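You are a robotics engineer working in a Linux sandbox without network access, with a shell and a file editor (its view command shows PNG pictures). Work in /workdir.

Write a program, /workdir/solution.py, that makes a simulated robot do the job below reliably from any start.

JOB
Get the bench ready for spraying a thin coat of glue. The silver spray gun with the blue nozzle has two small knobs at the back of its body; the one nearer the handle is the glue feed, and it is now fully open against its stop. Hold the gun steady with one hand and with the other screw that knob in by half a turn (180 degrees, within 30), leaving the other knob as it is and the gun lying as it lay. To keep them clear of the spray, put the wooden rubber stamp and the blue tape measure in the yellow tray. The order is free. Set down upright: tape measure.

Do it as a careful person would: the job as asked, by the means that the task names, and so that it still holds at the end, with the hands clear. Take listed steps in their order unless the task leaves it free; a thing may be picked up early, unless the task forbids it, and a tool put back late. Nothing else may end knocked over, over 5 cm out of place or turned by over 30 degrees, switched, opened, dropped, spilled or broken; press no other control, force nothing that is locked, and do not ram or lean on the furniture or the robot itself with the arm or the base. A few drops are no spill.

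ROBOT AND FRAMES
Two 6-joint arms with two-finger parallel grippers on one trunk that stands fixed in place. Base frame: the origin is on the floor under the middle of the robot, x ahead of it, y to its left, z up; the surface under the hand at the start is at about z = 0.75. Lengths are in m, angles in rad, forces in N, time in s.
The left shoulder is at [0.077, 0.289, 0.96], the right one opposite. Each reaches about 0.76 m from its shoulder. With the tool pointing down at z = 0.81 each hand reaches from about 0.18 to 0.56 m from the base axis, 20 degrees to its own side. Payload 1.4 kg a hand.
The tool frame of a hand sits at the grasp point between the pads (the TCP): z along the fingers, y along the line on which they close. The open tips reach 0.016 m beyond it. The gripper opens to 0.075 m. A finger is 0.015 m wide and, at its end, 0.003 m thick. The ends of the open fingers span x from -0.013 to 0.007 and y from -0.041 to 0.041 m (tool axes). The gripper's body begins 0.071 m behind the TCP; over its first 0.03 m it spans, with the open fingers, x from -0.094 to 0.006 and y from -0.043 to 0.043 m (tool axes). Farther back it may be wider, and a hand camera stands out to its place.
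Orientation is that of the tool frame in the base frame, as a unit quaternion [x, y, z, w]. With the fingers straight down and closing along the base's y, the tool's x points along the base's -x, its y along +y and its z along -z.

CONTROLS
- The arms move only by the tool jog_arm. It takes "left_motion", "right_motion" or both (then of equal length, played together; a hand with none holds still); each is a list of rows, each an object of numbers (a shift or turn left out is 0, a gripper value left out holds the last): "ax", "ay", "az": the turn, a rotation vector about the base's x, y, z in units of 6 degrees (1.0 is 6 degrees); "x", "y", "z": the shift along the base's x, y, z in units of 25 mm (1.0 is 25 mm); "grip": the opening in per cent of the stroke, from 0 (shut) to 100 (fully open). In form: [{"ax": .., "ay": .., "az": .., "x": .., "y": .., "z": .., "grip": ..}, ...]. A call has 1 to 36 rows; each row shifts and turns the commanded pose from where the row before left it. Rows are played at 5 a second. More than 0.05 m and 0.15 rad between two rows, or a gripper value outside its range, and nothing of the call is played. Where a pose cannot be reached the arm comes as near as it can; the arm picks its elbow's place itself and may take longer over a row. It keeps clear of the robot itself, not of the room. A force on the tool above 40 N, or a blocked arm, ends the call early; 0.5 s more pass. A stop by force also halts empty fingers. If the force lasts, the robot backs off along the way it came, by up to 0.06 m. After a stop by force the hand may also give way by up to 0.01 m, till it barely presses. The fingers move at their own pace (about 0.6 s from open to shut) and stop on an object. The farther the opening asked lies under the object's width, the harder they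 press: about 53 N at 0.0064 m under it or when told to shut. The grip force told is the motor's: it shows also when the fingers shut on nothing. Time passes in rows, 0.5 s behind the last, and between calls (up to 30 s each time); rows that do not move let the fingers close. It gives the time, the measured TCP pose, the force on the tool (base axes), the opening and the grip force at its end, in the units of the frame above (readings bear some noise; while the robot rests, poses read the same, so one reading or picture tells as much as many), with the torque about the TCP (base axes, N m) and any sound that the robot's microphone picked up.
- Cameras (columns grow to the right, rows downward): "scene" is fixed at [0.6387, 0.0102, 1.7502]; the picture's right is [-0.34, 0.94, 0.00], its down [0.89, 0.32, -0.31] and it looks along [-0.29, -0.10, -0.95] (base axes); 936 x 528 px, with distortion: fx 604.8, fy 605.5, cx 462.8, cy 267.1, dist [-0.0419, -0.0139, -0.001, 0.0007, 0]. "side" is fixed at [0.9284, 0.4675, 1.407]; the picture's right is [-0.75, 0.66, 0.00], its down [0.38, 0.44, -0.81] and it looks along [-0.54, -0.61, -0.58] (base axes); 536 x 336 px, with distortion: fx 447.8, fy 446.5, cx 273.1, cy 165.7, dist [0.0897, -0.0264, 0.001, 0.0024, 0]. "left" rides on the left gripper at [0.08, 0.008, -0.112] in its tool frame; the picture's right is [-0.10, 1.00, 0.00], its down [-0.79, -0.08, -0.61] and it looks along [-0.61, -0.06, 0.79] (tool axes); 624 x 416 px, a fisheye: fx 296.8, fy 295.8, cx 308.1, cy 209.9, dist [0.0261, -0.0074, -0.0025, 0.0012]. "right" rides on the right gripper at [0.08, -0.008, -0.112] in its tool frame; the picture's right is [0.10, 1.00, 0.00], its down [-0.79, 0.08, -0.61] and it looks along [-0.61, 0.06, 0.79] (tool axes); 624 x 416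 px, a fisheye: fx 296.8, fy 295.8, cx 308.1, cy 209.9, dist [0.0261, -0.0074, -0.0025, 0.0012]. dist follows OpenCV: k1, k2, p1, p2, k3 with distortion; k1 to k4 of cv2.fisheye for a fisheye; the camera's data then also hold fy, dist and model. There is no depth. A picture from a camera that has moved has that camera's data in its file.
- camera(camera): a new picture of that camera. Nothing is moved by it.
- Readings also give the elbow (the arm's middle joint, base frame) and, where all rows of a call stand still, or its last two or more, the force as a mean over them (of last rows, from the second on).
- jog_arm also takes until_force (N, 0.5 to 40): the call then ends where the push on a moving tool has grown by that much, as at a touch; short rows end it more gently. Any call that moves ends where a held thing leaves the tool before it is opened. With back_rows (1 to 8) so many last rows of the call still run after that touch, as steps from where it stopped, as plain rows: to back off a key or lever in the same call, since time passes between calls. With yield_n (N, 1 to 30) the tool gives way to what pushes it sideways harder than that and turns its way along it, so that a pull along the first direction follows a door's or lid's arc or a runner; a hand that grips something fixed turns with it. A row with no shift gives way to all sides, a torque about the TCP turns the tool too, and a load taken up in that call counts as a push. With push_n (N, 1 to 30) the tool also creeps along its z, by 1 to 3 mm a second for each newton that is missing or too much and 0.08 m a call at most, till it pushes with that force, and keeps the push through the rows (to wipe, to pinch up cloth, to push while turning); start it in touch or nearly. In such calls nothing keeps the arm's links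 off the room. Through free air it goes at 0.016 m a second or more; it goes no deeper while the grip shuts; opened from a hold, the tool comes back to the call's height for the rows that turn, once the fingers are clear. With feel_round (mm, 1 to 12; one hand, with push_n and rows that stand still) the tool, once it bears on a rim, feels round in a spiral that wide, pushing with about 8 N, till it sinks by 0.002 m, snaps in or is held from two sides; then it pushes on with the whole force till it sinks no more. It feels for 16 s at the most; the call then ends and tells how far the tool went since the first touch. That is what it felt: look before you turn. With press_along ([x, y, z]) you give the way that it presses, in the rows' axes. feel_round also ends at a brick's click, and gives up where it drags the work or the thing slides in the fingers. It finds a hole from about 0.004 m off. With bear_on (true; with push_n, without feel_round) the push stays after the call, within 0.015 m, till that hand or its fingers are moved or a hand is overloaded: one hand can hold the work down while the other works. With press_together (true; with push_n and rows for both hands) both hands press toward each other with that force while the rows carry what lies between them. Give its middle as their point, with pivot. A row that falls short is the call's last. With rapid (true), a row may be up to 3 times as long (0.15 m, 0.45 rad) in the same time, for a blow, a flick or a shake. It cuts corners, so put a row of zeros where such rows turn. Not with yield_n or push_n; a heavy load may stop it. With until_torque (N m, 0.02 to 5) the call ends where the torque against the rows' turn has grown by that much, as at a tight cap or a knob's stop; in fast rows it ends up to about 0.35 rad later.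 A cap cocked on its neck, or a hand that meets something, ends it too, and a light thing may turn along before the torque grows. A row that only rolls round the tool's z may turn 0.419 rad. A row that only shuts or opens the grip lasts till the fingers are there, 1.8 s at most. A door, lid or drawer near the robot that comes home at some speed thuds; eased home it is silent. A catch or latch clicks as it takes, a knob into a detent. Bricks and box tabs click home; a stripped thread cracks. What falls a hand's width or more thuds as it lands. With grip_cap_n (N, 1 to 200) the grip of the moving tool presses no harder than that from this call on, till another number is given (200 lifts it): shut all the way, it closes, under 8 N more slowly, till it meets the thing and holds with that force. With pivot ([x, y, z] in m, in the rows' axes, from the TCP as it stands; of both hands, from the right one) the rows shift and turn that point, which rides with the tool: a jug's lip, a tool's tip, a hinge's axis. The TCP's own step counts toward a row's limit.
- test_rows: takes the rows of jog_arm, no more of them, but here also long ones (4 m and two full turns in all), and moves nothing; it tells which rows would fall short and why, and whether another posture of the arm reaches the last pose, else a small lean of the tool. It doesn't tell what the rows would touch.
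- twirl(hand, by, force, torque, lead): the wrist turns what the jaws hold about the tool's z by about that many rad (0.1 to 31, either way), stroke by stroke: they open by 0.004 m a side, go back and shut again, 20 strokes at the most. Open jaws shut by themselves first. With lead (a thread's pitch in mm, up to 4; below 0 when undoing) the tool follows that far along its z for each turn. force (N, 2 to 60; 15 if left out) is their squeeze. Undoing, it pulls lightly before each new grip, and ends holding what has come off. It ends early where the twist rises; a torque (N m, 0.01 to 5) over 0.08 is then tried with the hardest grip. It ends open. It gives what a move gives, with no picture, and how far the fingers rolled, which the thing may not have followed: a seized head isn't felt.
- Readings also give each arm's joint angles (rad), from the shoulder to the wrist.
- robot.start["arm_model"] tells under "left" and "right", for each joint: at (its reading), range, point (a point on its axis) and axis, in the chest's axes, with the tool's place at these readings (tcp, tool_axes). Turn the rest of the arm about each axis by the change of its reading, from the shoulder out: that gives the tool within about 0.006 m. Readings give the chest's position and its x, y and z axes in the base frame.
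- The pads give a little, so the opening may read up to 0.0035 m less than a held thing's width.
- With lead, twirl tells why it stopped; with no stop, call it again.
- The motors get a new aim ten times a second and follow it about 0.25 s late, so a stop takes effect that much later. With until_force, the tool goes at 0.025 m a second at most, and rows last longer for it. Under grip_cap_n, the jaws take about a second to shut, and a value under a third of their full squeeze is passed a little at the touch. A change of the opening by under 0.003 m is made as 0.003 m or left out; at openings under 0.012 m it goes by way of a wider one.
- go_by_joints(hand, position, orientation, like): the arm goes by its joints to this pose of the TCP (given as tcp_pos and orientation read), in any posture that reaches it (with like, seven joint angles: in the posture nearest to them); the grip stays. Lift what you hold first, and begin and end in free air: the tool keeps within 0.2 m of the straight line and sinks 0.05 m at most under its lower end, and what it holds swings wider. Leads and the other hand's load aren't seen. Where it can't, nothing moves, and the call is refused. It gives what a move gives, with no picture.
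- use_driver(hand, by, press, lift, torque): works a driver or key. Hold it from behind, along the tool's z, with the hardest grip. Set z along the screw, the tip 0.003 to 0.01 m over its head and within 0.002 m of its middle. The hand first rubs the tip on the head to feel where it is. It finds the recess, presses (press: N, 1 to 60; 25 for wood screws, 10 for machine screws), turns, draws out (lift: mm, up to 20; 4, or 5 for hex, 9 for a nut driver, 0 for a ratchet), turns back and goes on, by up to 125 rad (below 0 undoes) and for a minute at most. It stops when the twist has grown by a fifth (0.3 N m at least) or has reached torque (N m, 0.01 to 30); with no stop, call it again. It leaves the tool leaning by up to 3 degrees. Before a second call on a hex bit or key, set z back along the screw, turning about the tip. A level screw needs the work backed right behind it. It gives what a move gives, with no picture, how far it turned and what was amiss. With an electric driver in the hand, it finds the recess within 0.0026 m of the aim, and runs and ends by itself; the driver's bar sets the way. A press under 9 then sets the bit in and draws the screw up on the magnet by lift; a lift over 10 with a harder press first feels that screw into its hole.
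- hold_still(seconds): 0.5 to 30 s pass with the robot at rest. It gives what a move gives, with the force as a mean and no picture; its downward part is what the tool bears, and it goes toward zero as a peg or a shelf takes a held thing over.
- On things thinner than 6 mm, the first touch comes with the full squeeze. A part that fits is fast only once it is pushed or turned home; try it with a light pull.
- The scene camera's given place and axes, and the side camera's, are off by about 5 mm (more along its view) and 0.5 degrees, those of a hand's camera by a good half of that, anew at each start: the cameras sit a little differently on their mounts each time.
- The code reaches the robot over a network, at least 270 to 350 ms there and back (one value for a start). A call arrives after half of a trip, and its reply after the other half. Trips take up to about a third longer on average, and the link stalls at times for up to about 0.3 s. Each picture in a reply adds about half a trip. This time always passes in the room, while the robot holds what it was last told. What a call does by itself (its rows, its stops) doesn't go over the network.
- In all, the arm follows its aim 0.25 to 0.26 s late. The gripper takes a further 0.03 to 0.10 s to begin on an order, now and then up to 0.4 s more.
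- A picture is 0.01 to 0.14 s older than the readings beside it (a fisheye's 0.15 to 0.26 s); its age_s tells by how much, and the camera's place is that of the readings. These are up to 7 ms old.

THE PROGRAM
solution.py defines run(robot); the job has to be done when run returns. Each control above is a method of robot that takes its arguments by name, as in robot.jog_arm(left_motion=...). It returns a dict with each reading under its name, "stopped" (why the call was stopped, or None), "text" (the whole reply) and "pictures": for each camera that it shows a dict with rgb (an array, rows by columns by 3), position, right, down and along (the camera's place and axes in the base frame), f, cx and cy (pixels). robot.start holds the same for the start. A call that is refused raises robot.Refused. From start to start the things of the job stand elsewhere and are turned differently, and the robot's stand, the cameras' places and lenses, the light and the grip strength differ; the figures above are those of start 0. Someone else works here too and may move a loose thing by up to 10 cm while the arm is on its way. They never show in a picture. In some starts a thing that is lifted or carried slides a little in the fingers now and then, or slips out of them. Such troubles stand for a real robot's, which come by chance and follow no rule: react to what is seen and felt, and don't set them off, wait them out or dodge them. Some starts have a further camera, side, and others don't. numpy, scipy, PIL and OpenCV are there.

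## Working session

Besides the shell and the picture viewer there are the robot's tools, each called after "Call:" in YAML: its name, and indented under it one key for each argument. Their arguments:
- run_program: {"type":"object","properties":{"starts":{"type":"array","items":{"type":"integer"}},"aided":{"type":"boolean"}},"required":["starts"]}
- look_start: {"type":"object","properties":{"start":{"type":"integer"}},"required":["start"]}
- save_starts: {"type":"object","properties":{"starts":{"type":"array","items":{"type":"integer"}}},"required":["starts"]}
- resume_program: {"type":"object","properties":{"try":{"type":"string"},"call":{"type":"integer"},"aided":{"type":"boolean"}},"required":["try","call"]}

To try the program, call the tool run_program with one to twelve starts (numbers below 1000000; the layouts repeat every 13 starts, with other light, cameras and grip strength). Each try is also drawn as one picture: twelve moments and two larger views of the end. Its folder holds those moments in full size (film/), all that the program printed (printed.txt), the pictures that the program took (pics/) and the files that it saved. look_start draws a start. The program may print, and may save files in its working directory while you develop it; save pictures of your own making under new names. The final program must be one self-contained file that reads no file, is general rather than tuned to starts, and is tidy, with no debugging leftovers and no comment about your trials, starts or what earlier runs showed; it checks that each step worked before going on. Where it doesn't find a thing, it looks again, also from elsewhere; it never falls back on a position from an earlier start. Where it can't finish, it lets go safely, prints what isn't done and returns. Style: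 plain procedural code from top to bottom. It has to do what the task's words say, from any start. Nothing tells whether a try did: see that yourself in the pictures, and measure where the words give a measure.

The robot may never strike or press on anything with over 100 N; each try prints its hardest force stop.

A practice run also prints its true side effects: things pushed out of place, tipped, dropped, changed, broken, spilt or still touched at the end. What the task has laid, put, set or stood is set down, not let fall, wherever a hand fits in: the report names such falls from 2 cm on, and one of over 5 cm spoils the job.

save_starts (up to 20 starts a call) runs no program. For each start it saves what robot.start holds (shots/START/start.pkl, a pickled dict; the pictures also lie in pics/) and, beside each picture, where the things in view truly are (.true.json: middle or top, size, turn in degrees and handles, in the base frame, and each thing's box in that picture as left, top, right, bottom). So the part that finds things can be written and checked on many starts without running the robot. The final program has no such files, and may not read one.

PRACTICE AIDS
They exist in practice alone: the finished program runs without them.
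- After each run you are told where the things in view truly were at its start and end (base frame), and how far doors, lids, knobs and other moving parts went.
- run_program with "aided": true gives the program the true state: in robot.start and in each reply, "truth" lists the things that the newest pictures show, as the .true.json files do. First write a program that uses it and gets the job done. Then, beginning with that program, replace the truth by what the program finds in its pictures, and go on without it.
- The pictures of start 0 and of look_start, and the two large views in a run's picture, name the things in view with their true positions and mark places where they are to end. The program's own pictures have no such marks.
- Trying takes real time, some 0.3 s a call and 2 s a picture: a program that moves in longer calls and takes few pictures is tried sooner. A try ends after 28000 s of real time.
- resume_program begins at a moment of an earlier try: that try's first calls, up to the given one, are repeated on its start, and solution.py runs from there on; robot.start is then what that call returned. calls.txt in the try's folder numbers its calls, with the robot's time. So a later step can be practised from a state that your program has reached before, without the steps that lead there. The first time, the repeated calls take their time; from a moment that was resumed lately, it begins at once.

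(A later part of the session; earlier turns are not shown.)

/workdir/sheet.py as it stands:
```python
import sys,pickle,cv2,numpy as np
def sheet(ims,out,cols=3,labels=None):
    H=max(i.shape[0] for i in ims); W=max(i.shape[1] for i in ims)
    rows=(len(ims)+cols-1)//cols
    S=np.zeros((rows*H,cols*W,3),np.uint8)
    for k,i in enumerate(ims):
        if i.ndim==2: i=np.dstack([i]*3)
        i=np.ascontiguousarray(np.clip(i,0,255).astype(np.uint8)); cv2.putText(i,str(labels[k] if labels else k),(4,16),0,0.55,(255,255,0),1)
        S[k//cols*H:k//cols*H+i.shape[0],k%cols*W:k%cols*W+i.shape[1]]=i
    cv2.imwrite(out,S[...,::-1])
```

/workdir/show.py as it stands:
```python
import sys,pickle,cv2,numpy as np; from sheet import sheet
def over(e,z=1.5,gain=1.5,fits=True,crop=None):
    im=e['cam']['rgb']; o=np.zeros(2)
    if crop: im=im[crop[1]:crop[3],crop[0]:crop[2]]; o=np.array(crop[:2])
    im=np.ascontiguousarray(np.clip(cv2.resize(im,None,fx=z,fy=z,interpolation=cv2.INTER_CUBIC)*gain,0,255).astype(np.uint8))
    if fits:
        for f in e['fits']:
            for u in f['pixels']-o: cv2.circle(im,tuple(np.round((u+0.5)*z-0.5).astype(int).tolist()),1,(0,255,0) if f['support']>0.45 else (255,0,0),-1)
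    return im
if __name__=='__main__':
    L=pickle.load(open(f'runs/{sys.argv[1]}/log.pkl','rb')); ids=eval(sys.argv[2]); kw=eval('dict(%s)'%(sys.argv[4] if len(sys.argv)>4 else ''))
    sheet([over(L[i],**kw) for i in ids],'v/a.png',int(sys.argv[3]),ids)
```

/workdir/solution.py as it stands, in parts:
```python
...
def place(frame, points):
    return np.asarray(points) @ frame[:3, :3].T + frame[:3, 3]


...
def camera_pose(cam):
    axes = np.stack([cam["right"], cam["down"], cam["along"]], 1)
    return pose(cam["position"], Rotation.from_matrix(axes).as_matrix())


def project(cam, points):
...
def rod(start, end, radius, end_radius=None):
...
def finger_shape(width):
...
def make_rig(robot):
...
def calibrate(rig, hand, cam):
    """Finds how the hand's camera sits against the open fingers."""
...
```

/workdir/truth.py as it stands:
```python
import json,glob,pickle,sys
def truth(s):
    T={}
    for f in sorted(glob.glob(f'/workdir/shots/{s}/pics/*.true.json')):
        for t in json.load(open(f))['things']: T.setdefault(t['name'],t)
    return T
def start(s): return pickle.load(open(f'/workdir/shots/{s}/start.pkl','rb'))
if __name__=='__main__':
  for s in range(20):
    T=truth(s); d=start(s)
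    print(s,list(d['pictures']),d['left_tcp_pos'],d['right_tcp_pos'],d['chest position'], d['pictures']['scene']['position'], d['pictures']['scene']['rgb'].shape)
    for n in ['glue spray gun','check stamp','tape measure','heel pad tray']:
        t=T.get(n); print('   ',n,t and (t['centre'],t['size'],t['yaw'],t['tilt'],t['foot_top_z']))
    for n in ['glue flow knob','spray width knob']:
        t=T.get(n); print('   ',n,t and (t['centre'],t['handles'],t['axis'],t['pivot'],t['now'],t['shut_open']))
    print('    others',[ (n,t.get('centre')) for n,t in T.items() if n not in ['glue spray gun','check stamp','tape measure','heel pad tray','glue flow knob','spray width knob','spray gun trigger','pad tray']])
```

```bash
cd /workdir && for s in 1 3 7; do echo == $s; head -34 runs/011_start$s/printed.txt | cut -c1-170; done
```

```text
== 1
True [ -3.6   4.4  -0.1]
True [ -2.1   0.4   3.2]
  pic 2 l sup [0.73] moved [ 10.8  -1.9   8.4] corner [ 36.8  98.9  41.8] roll -46.4 w 75.0 TRUE 0.0 180.0 piv [537.0 -107.0 765.0]
  pic 3 l sup [0.64, 0.64] moved [ -2.1   1.1   0.2] corner [ 48.3  62.7  16.7] roll -49.9 w 19.9 TRUE 0.0 180.0 piv [537.0 -107.0 765.0]
  pic 4 l sup [0.59, 0.59] moved [ -0.5   1.9   0.6] corner [ 48.5  50.1   6.3] roll -50.0 w 19.9 TRUE 0.0 180.0 piv [537.0 -107.0 765.0]
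  pic 5 l sup [0.57, 0.57] moved [ -2.4   1.1   0.8] corner [ 50.4  40.2  -2.4] roll -50.5 w 19.9 TRUE 0.0 180.0 piv [537.0 -107.0 765.0]
  pic 6 l sup [0.54, 0.54] moved [  0.4   0.5  -0.0] corner [ 48.8  41.5  -2.3] roll -50.2 w 19.9 TRUE 0.0 180.0 piv [537.0 -107.0 765.0]
  grip left 7.0 mm 41 N 
  pic 7 l sup [0.56, 0.56] moved [  1.5  -2.1  -0.5] corner [ 47.4  45.4  -2.6] roll -49.8 w 7.0 TRUE 0.0 180.0 piv [537.0 -108.0 765.0]
LIFT [  0.8  -0.1   5.6  44.4  83.6  -7.3]
  pic 8 l sup [0.63, 0.55] moved [ -1.3   1.2  -4.6] corner [ 47.2  45.8  -2.3] roll -48.2 w 6.9 TRUE 0.0 180.0 piv [537.0 -108.0 769.0]
  pic 9 r sup [0.71] moved [  7.0   2.8 -11.2] corner [-51.1  -5.2  50.3] roll 2.4 w 75.0 TRUE 0.0 180.0 piv [537.0 -108.0 769.0]
  pic 10 r sup [0.82, 0.82] moved [  1.7   1.8  -0.2] corner [-33.5  -4.0   5.6] roll 17.9 w 24.8 TRUE 0.0 180.0 piv [537.0 -108.0 769.0]
  pic 11 r sup [0.83, 0.84] moved [ -1.6  -0.5   2.6] corner [-29.4   1.1   2.1] roll -16.6 w 24.8 TRUE 0.0 180.0 piv [537.0 -108.0 769.0]
  pic 12 r sup [0.81, 0.81] moved [  0.1  -0.8   0.2] corner [-26.7  -0.3  -0.5] roll -18.0 w 24.6 TRUE 0.0 180.0 piv [537.0 -108.0 769.0]
  pic 13 r sup [0.73, 0.73] moved [  1.8   0.5  -0.4] corner [-18.1   0.1   0.7] roll -17.9 w 24.8 TRUE 0.0 180.0 piv [537.0 -108.0 769.0]
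  pic 14 r sup [0.73, 0.73] moved [  0.7   0.1  -0.4] corner [-18.2  -0.0   0.3] roll -17.7 w 24.8 TRUE 0.2 180.0 piv [537.0 -107.0 769.0]
  pic 15 r sup [0.73, 0.73] moved [  0.0   0.5  -0.0] corner [-17.1  -1.1   0.1] roll -17.5 w 24.8 TRUE 0.2 180.0 piv [537.0 -107.0 769.0]
  grip right 16.5 mm 18 N 
  pic 16 r sup [0.75, 0.75] moved [  1.9  -0.3  -1.2] corner [-18.4  -2.4   1.8] roll -17.6 w 16.5 TRUE 0.0 179.2 piv [537.0 -107.0 769.0]
  pic 17 r sup [0.8, 0.81] moved [ -1.5   2.1   0.8] corner [-18.0  -1.2   0.7] roll 19.8 w 16.3 TRUE 36.6 179.2 piv [537.0 -107.0 768.0]
STROKE asked 36.0 turned 37.4 sum 37.4 bend [  1.6   0.5  -2.6   7.9  40.3   6.6]
  pic 18 r sup [0.69, 0.69] moved [  0.8   0.5  -1.0] corner [-24.5  -0.5   2.6] roll -18.0 w 25.3 TRUE 36.6 179.2 piv [537.0 -107.0 769.0]
  pic 19 r sup [0.67, 0.67] moved [  0.8  -0.7   0.0] corner [-24.6  -0.7   2.6] roll -18.2 w 25.2 TRUE 36.6 179.2 piv [537.0 -107.0 769.0]
  pic 20 r sup [0.69, 0.69] moved [  1.2  -1.0   0.1] corner [-25.3  -0.1   2.8] roll -17.9 w 25.3 TRUE 36.6 179.2 piv [537.0 -107.0 769.0]
  pic 21 r sup [0.68, 0.68] moved [  0.6  -0.1  -0.4] corner [-25.8   0.2   2.9] roll -17.6 w 25.3 TRUE 36.6 179.2 piv [537.0 -107.0 769.0]
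  pic 22 r sup [0.71, 0.71] moved [  0.6  -0.3  -0.2] corner [-20.7   1.1   4.6] roll -17.8 w 25.3 TRUE 36.4 179.2 piv [537.0 -107.0 769.0]
  pic 23 r sup [0.76, 0.76] moved [ -2.1   0.8   0.6] corner [-19.5  -0.9   1.6] roll -17.7 w 25.3 TRUE 38.4 179.2 piv [537.0 -107.0 768.0]
  pic 24 r sup [0.73, 0.74] moved [ -0.7   0.5   0.1] corner [-19.1  -1.0   1.6] roll -17.8 w 25.3 TRUE 38.4 179.2 piv [537.0 -107.0 768.0]
  pic 25 r sup [0.75, 0.75] moved [ -0.4   1.3  -0.0] corner [-19.1  -1.5   1.6] roll -17.8 w 25.3 TRUE 38.4 179.2 piv [537.0 -107.0 768.0]
STROKE asked 36.0 turned 0.0 sum 37.4 bend [  1.6   0.5  -2.6   7.9  40.3   6.6]
  pic 26 r sup [0.67, 0.66] moved [  0.1  -0.5  -0.3] corner [-20.7  -1.2   2.3] roll -17.9 w 25.3 TRUE 38.4 179.2 piv [537.0 -107.0 768.0]
  pic 27 r sup [0.63, 0.63] moved [  0.3   0.0   0.2] corner [-20.8  -1.8   2.3] roll -18.3 w 25.3 TRUE 38.4 179.2 piv [537.0 -107.0 768.0]
  pic 28 r sup [0.66, 0.66] moved [  0.8  -0.6  -0.4] corner [-21.5  -1.2   2.7] roll -18.3 w 25.3 TRUE 38.4 179.2 piv [537.0 -107.0 768.0]
== 3
True [ -1.6  -2.1  -0.3]
True [  3.4  -2.3  -4.8]
  pic 2 l sup [0.69] moved [  4.5  -4.2  15.7] corner [ 39.8 101.3  35.2] roll -46.0 w 75.1 TRUE 0.0 180.0 piv [537.0 -107.0 765.0]
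  pic 3 l sup [0.63, 0.63] moved [ -1.7  -0.3  -0.0] corner [ 48.5  67.2  17.7] roll -49.7 w 20.6 TRUE 0.0 180.0 piv [537.0 -107.0 765.0]
  pic 4 l sup [0.52, 0.52] moved [ -0.5   2.8   0.2] corner [ 46.7  51.9   5.1] roll -49.7 w 20.6 TRUE 0.0 180.0 piv [537.0 -107.0 765.0]
  pic 5 l sup [0.49, 0.49] moved [ -1.5  -0.0   0.2] corner [ 50.0  42.0  -0.3] roll -50.0 w 20.6 TRUE 0.0 180.0 piv [537.0 -107.0 765.0]
  grip left 8.1 mm 34 N 
  pic 6 l sup [0.53, 0.53] moved [ -0.8   0.4   1.1] corner [ 50.5  42.6  -3.8] roll -49.8 w 8.1 TRUE 0.0 180.0 piv [537.0 -109.0 765.0]
LIFT [  0.3  -0.3   6.6  48.2  93.4  -3.8]
  pic 7 l sup [0.6, 0.6] moved [  0.1  -0.3  -4.4] corner [ 50.1  44.2  -3.1] roll -48.4 w 8.1 TRUE 0.0 180.0 piv [537.0 -109.0 770.0]
  pic 8 r sup [0.68] moved [ -1.7   4.3   8.8] corner [-41.5  -6.1  36.5] roll -1.1 w 75.1 TRUE 0.0 180.0 piv [537.0 -109.0 770.0]
  pic 9 r sup [0.7, 0.7] moved [ -1.9  -5.0  -0.6] corner [-27.4   0.9   3.8] roll 18.1 w 24.6 TRUE 0.0 180.0 piv [537.0 -109.0 770.0]
  pic 10 r sup [0.62, 0.62] moved [ -0.9   4.8  -0.9] corner [-30.7  -4.4   7.0] roll -18.2 w 24.6 TRUE 0.0 180.0 piv [536.0 -109.0 770.0]
  pic 11 r sup [0.63, 0.63] moved [ -0.3   2.1  -0.6] corner [-29.3   0.2   7.7] roll -17.6 w 24.6 TRUE 0.0 180.0 piv [536.0 -109.0 770.0]
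  pic 12 r sup [0.79, 0.79] moved [ -0.9   1.1  -0.3] corner [-25.4  -3.0  -1.0] roll -17.4 w 24.6 TRUE 0.0 180.0 piv [536.0 -109.0 770.0]
  pic 13 r sup [0.75, 0.75] moved [  1.1   0.7  -0.8] corner [-26.2  -1.2  -0.4] roll -17.8 w 24.6 TRUE 0.0 180.0 piv [536.0 -109.0 770.0]
  pic 14 r sup [0.66, 0.66] moved [  0.9   0.3  -0.8] corner [-17.5  -1.4   1.2] roll -17.9 w 24.6 TRUE 0.0 180.0 piv [536.0 -109.0 770.0]
  pic 15 r sup [0.64, 0.64] moved [  0.6   0.1  -0.5] corner [-17.0  -0.9   0.9] roll -17.3 w 24.6 TRUE 0.0 180.0 piv [537.0 -108.0 769.0]
  pic 16 r sup [0.67, 0.67] moved [  0.6   0.5  -0.6] corner [-17.8  -1.1   1.3] roll -17.3 w 24.4 TRUE 0.0 180.0 piv [537.0 -108.0 768.0]
  pic 17 r sup [0.63, 0.63] moved [  0.7   0.2  -1.0] corner [-18.2  -1.2   2.6] roll -17.1 w 24.4 TRUE 0.0 180.0 piv [537.0 -108.0 768.0]
STROKE asked 36.0 turned 0.0 sum 0.0 bend [  1.2  -6.8   1.6 -10.5  18.7   9.9]
  pic 18 r sup [0.67, 0.67] moved [  0.2   0.2  -0.5] corner [-19.9  -1.8   3.8] roll -18.4 w 24.4 TRUE 0.0 180.0 piv [537.0 -108.0 767.0]
  pic 19 r sup [0.65, 0.65] moved [  1.0   0.5  -0.2] corner [-21.1  -1.5   4.3] roll -18.5 w 24.4 TRUE 0.0 180.0 piv [537.0 -108.0 767.0]
  pic 20 r sup [0.65, 0.65] moved [ -0.7   0.5   0.1] corner [-20.6  -2.8   4.3] roll -18.3 w 24.4 TRUE 0.0 180.0 piv [537.0 -108.0 767.0]
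  pic 21 r sup [0.62, 0.63] moved [  0.5   0.5  -0.1] corner [-21.4  -2.9   4.6] roll -18.2 w 24.4 TRUE 0.0 180.0 piv [537.0 -108.0 767.0]
  pic 22 r sup [0.66, 0.65] moved [  0.7  -0.8  -0.7] corner [-20.0  -1.5   4.6] roll -18.5 w 24.6 TRUE 0.0 180.0 piv [537.0 -108.0 767.0]
  pic 23 r sup [0.67, 0.67] moved [  1.1  -0.6  -0.3] corner [-20.4  -1.0   4.4] roll -18.2 w 24.4 TRUE 0.0 179.9 piv [537.0 -107.0 767.0]
  pic 24 r sup [0.66, 0.66] moved [  0.4  -0.2  -0.2] corner [-20.5  -0.9   4.6] roll -18.1 w 24.4 TRUE 0.0 179.9 piv [537.0 -107.0 767.0]
  pic 25 r sup [0.68, 0.68] moved [  0.2  -0.1   0.1] corner [-20.7  -0.8   4.5] roll -18.0 w 24.4 TRUE 0.0 179.9 piv [537.0 -107.0 767.0]
STROKE asked 36.0 turned 0.0 sum 0.0 bend [  1.2  -6.8   1.6 -10.5  18.7   9.9]
  pic 26 r sup [0.63, 0.63] moved [ -0.2   0.9   0.1] corner [-21.5  -1.4   5.4] roll -19.0 w 24.4 TRUE 0.0 179.9 piv [537.0 -107.0 767.0]
  pic 27 r sup [0.64, 0.63] moved [  0.3   0.7  -0.3] corner [-22.1  -1.8   5.5] roll -18.6 w 24.4 TRUE 0.0 179.9 piv [537.0 -107.0 767.0]
  pic 28 r sup [0.63, 0.64] moved [  0.3   0.5   0.2] corner [-22.4  -2.1   5.6] roll -18.5 w 24.4 TRUE 0.0 179.9 piv [537.0 -107.0 767.0]
  pic 29 r sup [0.62, 0.62] moved [ -0.6   0.8  -0.1] corner [-22.4  -2.7   5.6] roll -18.4 w 24.4 TRUE 0.0 179.9 piv [537.0 -107.0 767.0]
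== 7
True [  2.2   2.3  -5.1]
True [ -3.3   3.2   7.9]
  pic 2 l sup [0.65] moved [ -5.9   4.5   4.5] corner [ 40.5  92.9  41.9] roll -46.8 w 75.0 TRUE 0.0 180.0 piv [537.0 -107.0 765.0]
  pic 3 l sup [0.62, 0.62] moved [  1.8   2.3   0.0] corner [ 44.4  63.0  18.6] roll -49.9 w 19.6 TRUE 0.0 180.0 piv [537.0 -107.0 765.0]
  pic 4 l sup [0.54, 0.54] moved [ -0.9   1.7   0.4] corner [ 47.1  50.3   5.0] roll -50.0 w 19.6 TRUE 0.0 180.0 piv [537.0 -107.0 765.0]
  pic 5 l sup [0.51, 0.51] moved [ -0.5   1.3   0.2] corner [ 48.3  41.1  -1.7] roll -50.1 w 19.6 TRUE 0.0 180.0 piv [537.0 -107.0 765.0]
  grip left 8.2 mm 36 N 
  pic 6 l sup [0.5, 0.5] moved [  0.1  -0.7   0.9] corner [ 48.5  42.5  -3.9] roll -50.3 w 8.2 TRUE 0.0 180.0 piv [537.0 -108.0 766.0]
LIFT [  1.3   0.5   7.9  49.7  85.1  -0.9]
  pic 7 l sup [0.55, 0.55] moved [ -0.4   0.4  -2.3] corner [ 48.1  43.6  -3.2] roll -49.3 w 8.0 TRUE 0.0 180.0 piv [537.0 -109.0 771.0]
  pic 8 r sup [0.7] moved [ 10.0  16.2   6.0] corner [-56.0 -13.0  38.7] roll -2.8 w 75.0 TRUE 0.0 180.0 piv [537.0 -109.0 771.0]
  pic 9 r sup [0.87, 0.87] moved [ -1.6  -4.1   2.4] corner [-28.3   0.9   2.6] roll 18.6 w 24.5 TRUE 0.0 180.0 piv [537.0 -109.0 771.0]
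  pic 10 r sup [0.86, 0.87] moved [ -1.8   4.9  -5.4] corner [-30.6  -2.4  11.0] roll -18.2 w 24.5 TRUE 0.0 180.0 piv [537.0 -109.0 771.0]
  pic 11 r sup [0.83, 0.83] moved [  0.6   0.5  -0.8] corner [-29.7   2.0   8.4] roll -17.5 w 24.5 TRUE 0.0 180.0 piv [537.0 -109.0 771.0]
  pic 12 r sup [0.82, 0.82] moved [ -1.5   0.2   0.4] corner [-25.8  -0.8  -2.9] roll -17.6 w 24.5 TRUE 0.0 180.0 piv [537.0 -109.0 771.0]
  pic 13 r sup [0.84, 0.84] moved [  0.6  -0.0  -0.5] corner [-23.2  -0.9  -3.3] roll -17.9 w 24.5 TRUE 0.0 180.0 piv [537.0 -108.0 771.0]
  pic 14 r sup [0.84, 0.84] moved [  0.6  -0.8  -0.6] corner [-23.5  -0.6  -3.0] roll -17.9 w 24.5 TRUE 0.0 180.0 piv [537.0 -108.0 771.0]
  pic 15 r sup [0.83, 0.83] moved [ -0.1   0.2   0.1] corner [-23.2  -0.7  -3.1] roll -17.9 w 24.5 TRUE 0.0 180.0 piv [537.0 -108.0 771.0]
  pic 16 r sup [0.86, 0.86] moved [ -0.3   0.8  -0.2] corner [-22.2  -2.7  -2.2] roll -18.4 w 24.5 TRUE 0.0 180.0 piv [537.0 -108.0 771.0]
STROKE asked 36.0 turned 0.0 sum 0.0 bend [  1.2  -5.4   6.2 -15.3  26.3  15.6]
  pic 17 r sup [0.81, 0.81] moved [  0.3  -0.8   0.5] corner [-26.4  -0.6  -2.1] roll -18.2 w 24.5 TRUE 0.0 180.0 piv [537.0 -108.0 770.0]
  pic 18 r sup [0.82, 0.82] moved [ -0.3  -0.2  -0.3] corner [-23.0  -0.9  -2.7] roll -18.0 w 24.5 TRUE 0.0 180.0 piv [537.0 -108.0 770.0]
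  pic 19 r sup [0.86, 0.86] moved [ -0.1   0.5  -0.2] corner [-22.7  -1.3  -3.0] roll -18.0 w 24.5 TRUE 0.0 180.0 piv [537.0 -108.0 770.0]
  pic 20 r sup [0.83, 0.83] moved [ -0.0   0.1   0.0] corner [-22.7  -1.4  -3.0] roll -18.1 w 24.5 TRUE 0.0 180.0 piv [537.0 -108.0 770.0]
  pic 21 r sup [0.84, 0.84] moved [ -0.2  -0.2  -0.2] corner [-22.7  -1.6  -2.9] roll -18.1 w 24.5 TRUE 0.0 180.0 piv [537.0 -108.0 770.0]
STROKE asked 36.0 turned 0.0 sum 0.0 bend [  1.2  -5.4   6.2 -15.3  26.3  15.6]
  pic 22 r sup [0.84, 0.84] moved [  1.4   0.9   0.3] corner [-26.9  -1.2  -1.5] roll -17.8 w 24.5 TRUE 0.0 180.0 piv [537.0 -108.0 770.0]
  pic 23 r sup [0.82, 0.82] moved [ -0.9  -0.4  -0.4] corner [-23.3  -1.1  -2.4] roll -18.2 w 24.5 TRUE 0.1 180.0 piv [537.0 -108.0 770.0]
  pic 24 r sup [0.85, 0.85] moved [ -0.1  -0.2  -0.2] corner [-23.0  -1.3  -2.6] roll -18.2 w 24.5 TRUE 0.1 180.0 piv [537.0 -108.0 770.0]
  pic 25 r sup [0.83, 0.83] moved [ -0.0   0.3   0.1] corner [-23.0  -1.6  -2.6] roll -18.1 w 24.5 TRUE 0.1 180.0 piv [537.0 -108.0 770.0]
  pic 26 r sup [0.86, 0.86] moved [ -0.3   0.4  -0.0] corner [-23.0  -1.7  -2.7] roll -18.2 w 24.5 TRUE 0.1 180.0 piv [537.0 -108.0 770.0]
STROKE asked 36.0 turned 0.0 sum 0.0 bend [  1.2  -5.4   6.2 -15.3  26.3  15.6]
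  pic 27 r sup [0.82, 0.82] moved [  1.8   0.7   0.2] corner [-26.5  -0.3  -1.1] roll -17.9 w 24.5 TRUE 0.0 180.0 piv [537.0 -108.0 770.0]
  pic 28 r sup [0.83, 0.83] moved [ -1.5  -1.5  -0.3] corner [-22.8  -0.7  -2.1] roll -18.4 w 24.5 TRUE 0.1 180.0 piv [537.0 -108.0 770.0]
```

View /workdir/runs/011_start3/film.png

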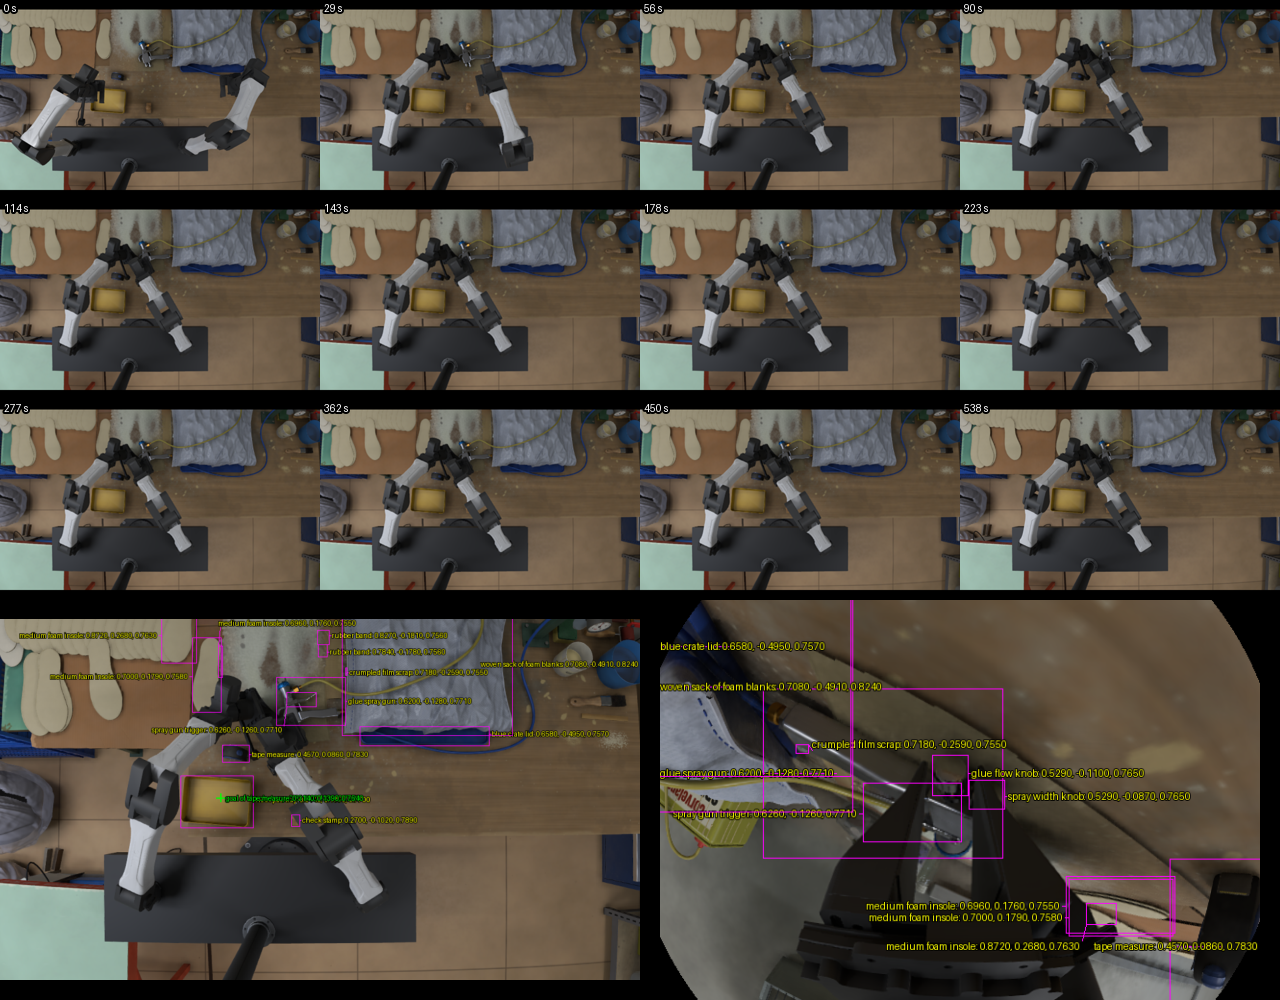

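```bash
cd /workdir && python3 - <<'EOF'
import pickle,numpy as np
np.set_printoptions(precision=1,suppress=True,linewidth=200)
for s in (3,7):
    L=pickle.load(open(f'runs/011_start{s}/log.pkl','rb'))
    print('start',s)
    for i in list(range(5,32,2))+[50,60,70,80]:
        r=L[i]['reading']; k=L[i]['truth'].get('glue flow knob')
        print(i,np.array(r['left_tcp_pos'])*1000,np.array(r['left_contact_force']),r['left_grip_width'],'R',np.array(r['right_tcp_pos'])*1000,np.array(r['right_contact_force']),k['pivot'],k['axis'])
EOF
python3 show.py 011_start7 "[9,10,12,13,16,26]" 3 "z=3.0,crop=(215,110,415,260),fits=False"
```

```text
start 3
5 [557.3 -41.9 786.5] [-5.4  2.2  0.5] 0.0206 R [ 359.2 -219.7  927.5] [ 0.8 -0.7 -1.4] [0.537, -0.107, 0.765] [-0.93, -0.36, -0.07]
7 [556.4 -41.8 790.6] [-2.9  1.8  1. ] 0.0081 R [ 359.1 -219.5  927.9] [ 0.6  0.6 -0.6] [0.537, -0.109, 0.77] [-0.93, -0.36, -0.03]
9 [556.9 -41.  790.8] [-0.8  1.1  1.2] 0.0081 R [ 500.6 -121.1  792.8] [ 1.5 -0.3  0.2] [0.537, -0.109, 0.77] [-0.93, -0.37, -0.03]
11 [556.9 -41.  790.6] [-1.5  0.7 -0.8] 0.0081 R [ 495.  -110.3  792.5] [ 3.7  0.7 -1.1] [0.536, -0.109, 0.77] [-0.93, -0.36, -0.03]
13 [556.8 -41.  790.4] [-1.   0.2 -0.8] 0.0081 R [ 499.5 -107.5  781.9] [-1.8 -0.7 -0.6] [0.536, -0.109, 0.77] [-0.93, -0.36, -0.03]
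15 [557.5 -40.4 789.3] [0.3 0.6 0.2] 0.0081 R [ 509.2 -103.9  782.9] [ 2.3 -0.4 -1.4] [0.537, -0.108, 0.769] [-0.93, -0.36, -0.04]
17 [556.5 -39.9 788.4] [ 1.7  0.1 -0.4] 0.007 R [ 508.9 -104.1  782.2] [0.  0.  2.3] [0.537, -0.108, 0.768] [-0.93, -0.36, -0.05]
19 [556.3 -39.9 788.3] [ 0.3 -0.3 -0.1] 0.007 R [ 506.7 -103.2  782.1] [-0.2 -0.7  2.8] [0.537, -0.108, 0.767] [-0.93, -0.36, -0.05]
21 [556.2 -39.9 788.1] [ 0.7 -0.3 -0.5] 0.007 R [ 507.2 -104.1  782.2] [-0.1  0.8  1.5] [0.537, -0.108, 0.767] [-0.93, -0.36, -0.05]
23 [556.6 -39.8 788.1] [ 1.  -0.9 -1.3] 0.007 R [ 509.6 -103.3  781.8] [-5.4 -2.7  4. ] [0.537, -0.107, 0.767] [-0.93, -0.36, -0.05]
25 [556.7 -39.8 788.1] [1.3 0.  0.1] 0.007 R [ 509.8 -103.6  781.9] [-2.3  1.2  4.4] [0.537, -0.107, 0.767] [-0.93, -0.36, -0.05]
27 [556.5 -39.9 788.1] [ 0.7 -0.2  0. ] 0.007 R [ 508.7 -102.9  781.7] [-0.5 -0.4  2.7] [0.537, -0.107, 0.767] [-0.93, -0.36, -0.05]
29 [556.4 -39.9 788.1] [ 0.2 -0.6 -0.3] 0.007 R [ 508.5 -102.7  781.6] [-5.7 -4.   2.8] [0.537, -0.107, 0.767] [-0.93, -0.36, -0.05]
31 [557.  -39.8 787.8] [ 1.8 -1.6 -0.9] 0.0067 R [ 509.8 -102.8  781.2] [-4.4 -0.2  6.3] [0.538, -0.107, 0.767] [-0.93, -0.35, -0.06]
50 [557.  -39.6 787.3] [ 0.6 -0.4 -0.5] 0.0067 R [ 508.9 -101.9  781.6] [2.  3.2 3.1] [0.538, -0.107, 0.766] [-0.93, -0.35, -0.06]
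60 [557.  -39.4 787.1] [ 0.5 -0.7  0.5] 0.0067 R [ 509.5 -102.4  781.4] [-3.7 -1.8  3.1] [0.538, -0.107, 0.766] [-0.93, -0.35, -0.06]
70 [557.  -39.3 786.9] [ 0.1  0.7 -1.6] 0.0067 R [ 509.9 -102.3  781. ] [-8.8 -4.1  5.4] [0.538, -0.107, 0.766] [-0.93, -0.35, -0.06]
80 [557.4 -39.2 786.6] [ 0.8 -0.3 -0.6] 0.0067 R [ 510.9 -102.1  781.2] [-4.6  1.3  5.3] [0.538, -0.106, 0.766] [-0.93, -0.35, -0.07]
start 7
5 [559.1 -37.5 779.3] [ 3.2 -1.1 -2.2] 0.0196 R [ 360.1 -219.8  931.1] [ 0.8 -0.2  0.3] [0.537, -0.107, 0.765] [-0.93, -0.36, -0.07]
7 [559.8 -37.  785.4] [ 2.1 -0.4  0.4] 0.008 R [ 360.  -220.3  930.9] [0.4 0.6 1.3] [0.537, -0.109, 0.771] [-0.93, -0.36, -0.02]
9 [559.  -37.9 785.2] [ 1.4 -0.4  0.3] 0.008 R [ 502.7 -120.3  794.1] [ 6.4  1.8 -2. ] [0.537, -0.109, 0.771] [-0.93, -0.36, -0.02]
11 [558.9 -37.9 785. ] [ 1.2 -0.7 -0.5] 0.008 R [ 495.2 -106.   794.4] [ 1.1  0.2 -1.1] [0.537, -0.109, 0.771] [-0.93, -0.36, -0.02]
13 [559.1 -37.7 784.9] [ 1.3  0.  -0.4] 0.008 R [ 502.1 -103.6  782.7] [2.2 1.2 1.8] [0.537, -0.108, 0.771] [-0.93, -0.36, -0.02]
15 [559.3 -37.4 784.8] [ 2.7 -0.2 -1.5] 0.008 R [ 502.6 -104.5  782.3] [-2.3 -1.9  3.3] [0.537, -0.108, 0.771] [-0.93, -0.36, -0.03]
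17 [559.2 -37.4 784.7] [ 1.4 -0.4 -0.1] 0.008 R [ 499.  -104.8  782.7] [-0.6  0.4  1.1] [0.537, -0.108, 0.77] [-0.93, -0.36, -0.03]
19 [559.2 -37.4 784.6] [ 1.9 -0.7  0.2] 0.008 R [ 502.3 -103.8  782.5] [-3.  -1.8  0.8] [0.537, -0.108, 0.77] [-0.93, -0.36, -0.03]
21 [559.3 -37.3 784.5] [ 1.3  0.2 -0.1] 0.008 R [ 502.5 -103.8  782.5] [-2.2 -0.9  1. ] [0.537, -0.108, 0.77] [-0.93, -0.36, -0.03]
23 [559.2 -37.3 784.4] [ 1.  -0.4  0.6] 0.008 R [ 502.3 -103.7  782.4] [-4.2 -2.5  1.6] [0.537, -0.108, 0.77] [-0.93, -0.36, -0.03]
25 [559.3 -37.3 784.3] [ 1.5  0.7 -0.1] 0.008 R [ 502.5 -103.2  782.4] [0.9 1.8 1.5] [0.537, -0.108, 0.77] [-0.93, -0.36, -0.03]
27 [559.3 -37.3 784.3] [ 0.   0.3 -0.2] 0.008 R [ 499.5 -102.3  782.8] [ 0.8  0.2 -0.3] [0.537, -0.108, 0.77] [-0.93, -0.36, -0.03]
29 [559.3 -37.5 784. ] [ 0.1 -0.1 -1.2] 0.008 R [ 502.5 -103.4  782.5] [-0.4  0.7  1.7] [0.537, -0.108, 0.77] [-0.93, -0.36, -0.03]
31 [559.5 -37.4 783.9] [ 0.7 -0.1 -0.3] 0.008 R [ 502.5 -102.9  782.3] [-2.8 -0.6  0.4] [0.537, -0.108, 0.77] [-0.93, -0.36, -0.03]
50 [559.5 -37.1 783.6] [0.7 0.  0. ] 0.0078 R [ 503.  -103.7  782.6] [-3.1 -1.4  0.6] [0.538, -0.108, 0.769] [-0.93, -0.35, -0.04]
60 [559.6 -36.1 781.9] [-3.8  1.  -0.9] 0.0077 R [500.5 -99.6 782.9] [0.9 1.4 0.7] [0.538, -0.106, 0.768] [-0.94, -0.35, -0.05]
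70 [559.2 -36.  781.3] [-2.2  1.2 -0.6] 0.0071 R [506.1 -98.2 782.8] [3.3 3.6 1. ] [0.538, -0.106, 0.767] [-0.94, -0.34, -0.06]
80 [559.5 -35.8 781. ] [-1.9  1.3 -0.9] 0.0071 R [510.3 -98.7 782.6] [-1.1 -0.7  0.8] [0.538, -0.106, 0.766] [-0.94, -0.34, -0.06]
```

View /workdir/v/a.png

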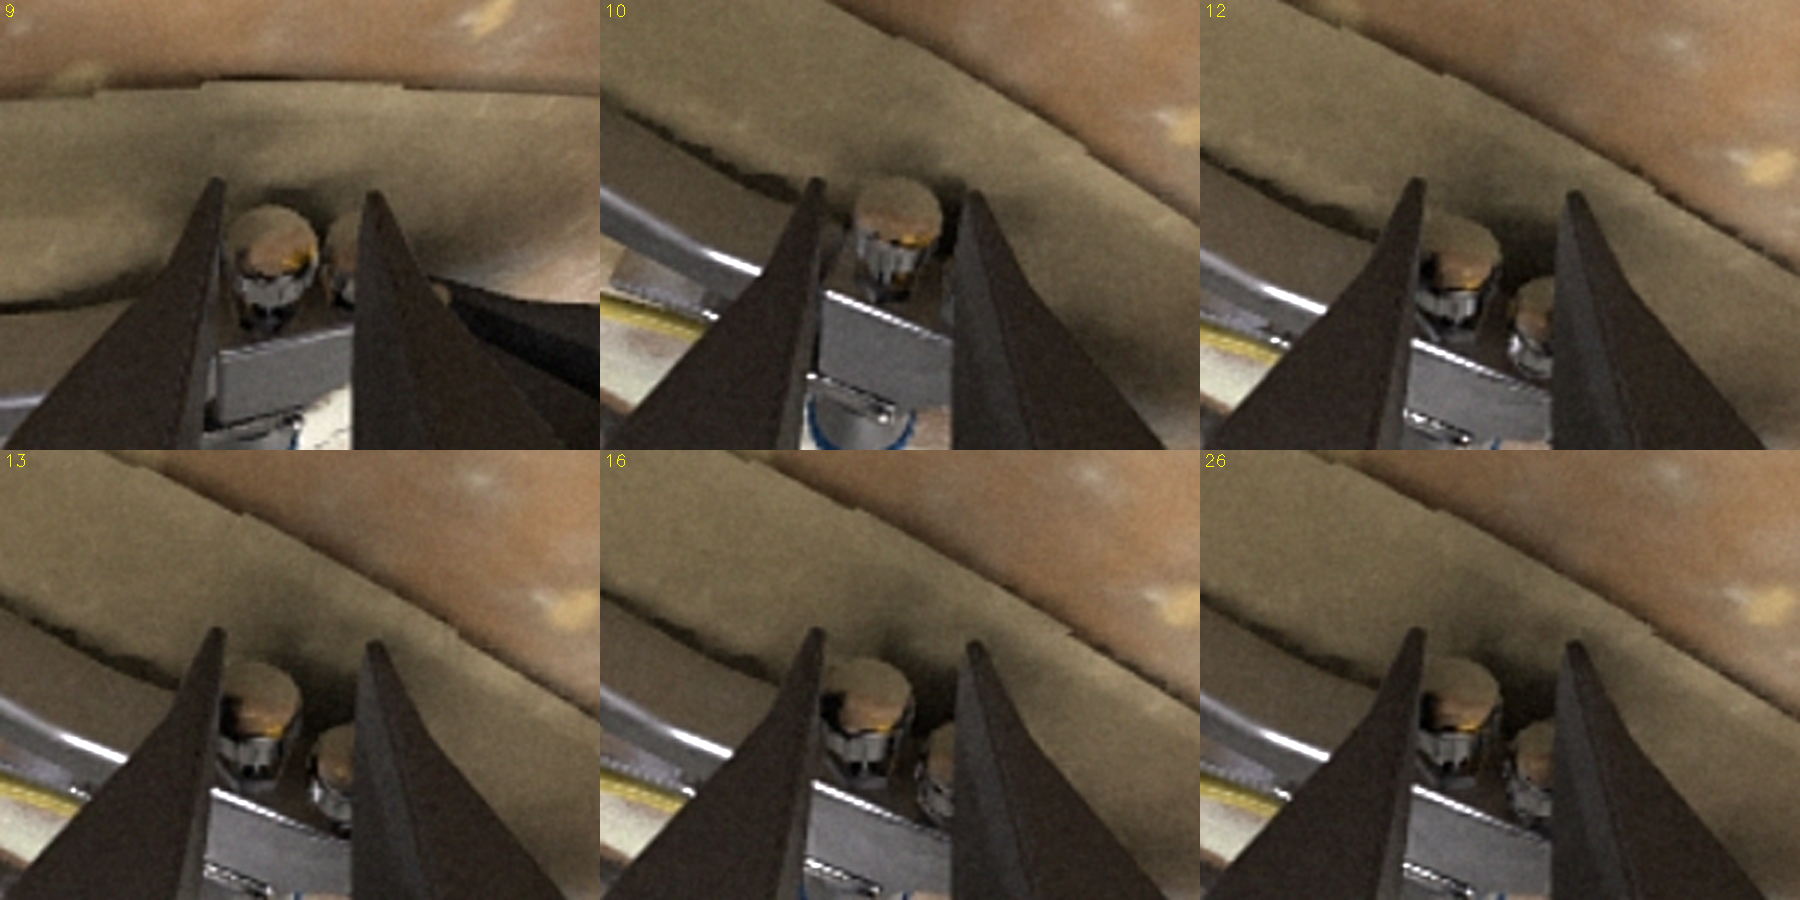

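```bash
cd /workdir && cat > ov.py <<'EOF'
import sys,pickle,cv2,numpy as np, types
import solution as S
from sheet import sheet
from truth import start
def draw(im,px,o,z,col,closed=False):
    cv2.polylines(im,[np.round(((px-o+0.5)*z-0.5)*8).astype(np.int32)],closed,col,1,cv2.LINE_AA,3)
def panel(e,fing,mount,z=3,crop=(185,90,445,300),gain=2.0,frame=None):
    cam=e['cam']; im=cam['rgb'][crop[1]:crop[3],crop[0]:crop[2]]; o=np.array(crop[:2])
    im=np.ascontiguousarray(np.clip(255*(cv2.resize(im,None,fx=z,fy=z,interpolation=cv2.INTER_CUBIC)/255.*gain)**0.8,0,255).astype(np.uint8))
    f=max(e['fits'],key=lambda f:f['support']); G=f['frame'] if frame is None else frame
    for u in f['pixels']-o: cv2.circle(im,tuple(np.round((u+0.5)*z-0.5).astype(int).tolist()),1,(0,255,0),-1)
    for r in (S.rod((-21.3,0,0),(-12.5,0,0),9.3),S.rod((-11.5,20.7,0),(-3,20.7,0),9.2)):
        draw(im,S.project(cam,S.place(G,r[:20])),o,z,(255,0,255),True)
    F=S.camera_pose(cam)@mount@fing
    for m in S.finger_shape(e['reading'][e['name']+'_grip_width']).marks: draw(im,S.project(cam,S.place(F,m.points)),o,z,(0,255,255))
    return im
def load(run):
    L=pickle.load(open(f'runs/{run}/log.pkl','rb')); st=int(run.split('start')[1])
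    rig=S.make_rig(types.SimpleNamespace(start=start(st)))
    for i,h in ((0,'left'),(1,'right')):
        rig.reading=L[i]['reading']; c=dict(L[i]['cam']); c.pop('n'); S.calibrate(rig,h,c)
    return L,rig
if __name__=='__main__':
    ims=[];lab=[]
    for run,ids in eval(sys.argv[1]):
        L,rig=load(run)
        for i in ids:
            a=rig.arms[L[i]['name']]; ims.append(panel(L[i],a.fingers,a.mount)); lab.append(f'{run} {i}')
    sheet(ims,'v/a.png',int(sys.argv[2]),lab)
EOF
python3 ov.py "[('011_start7',[9,13]),('011_start1',[16,17])]" 2
```

```text
(no output)
```

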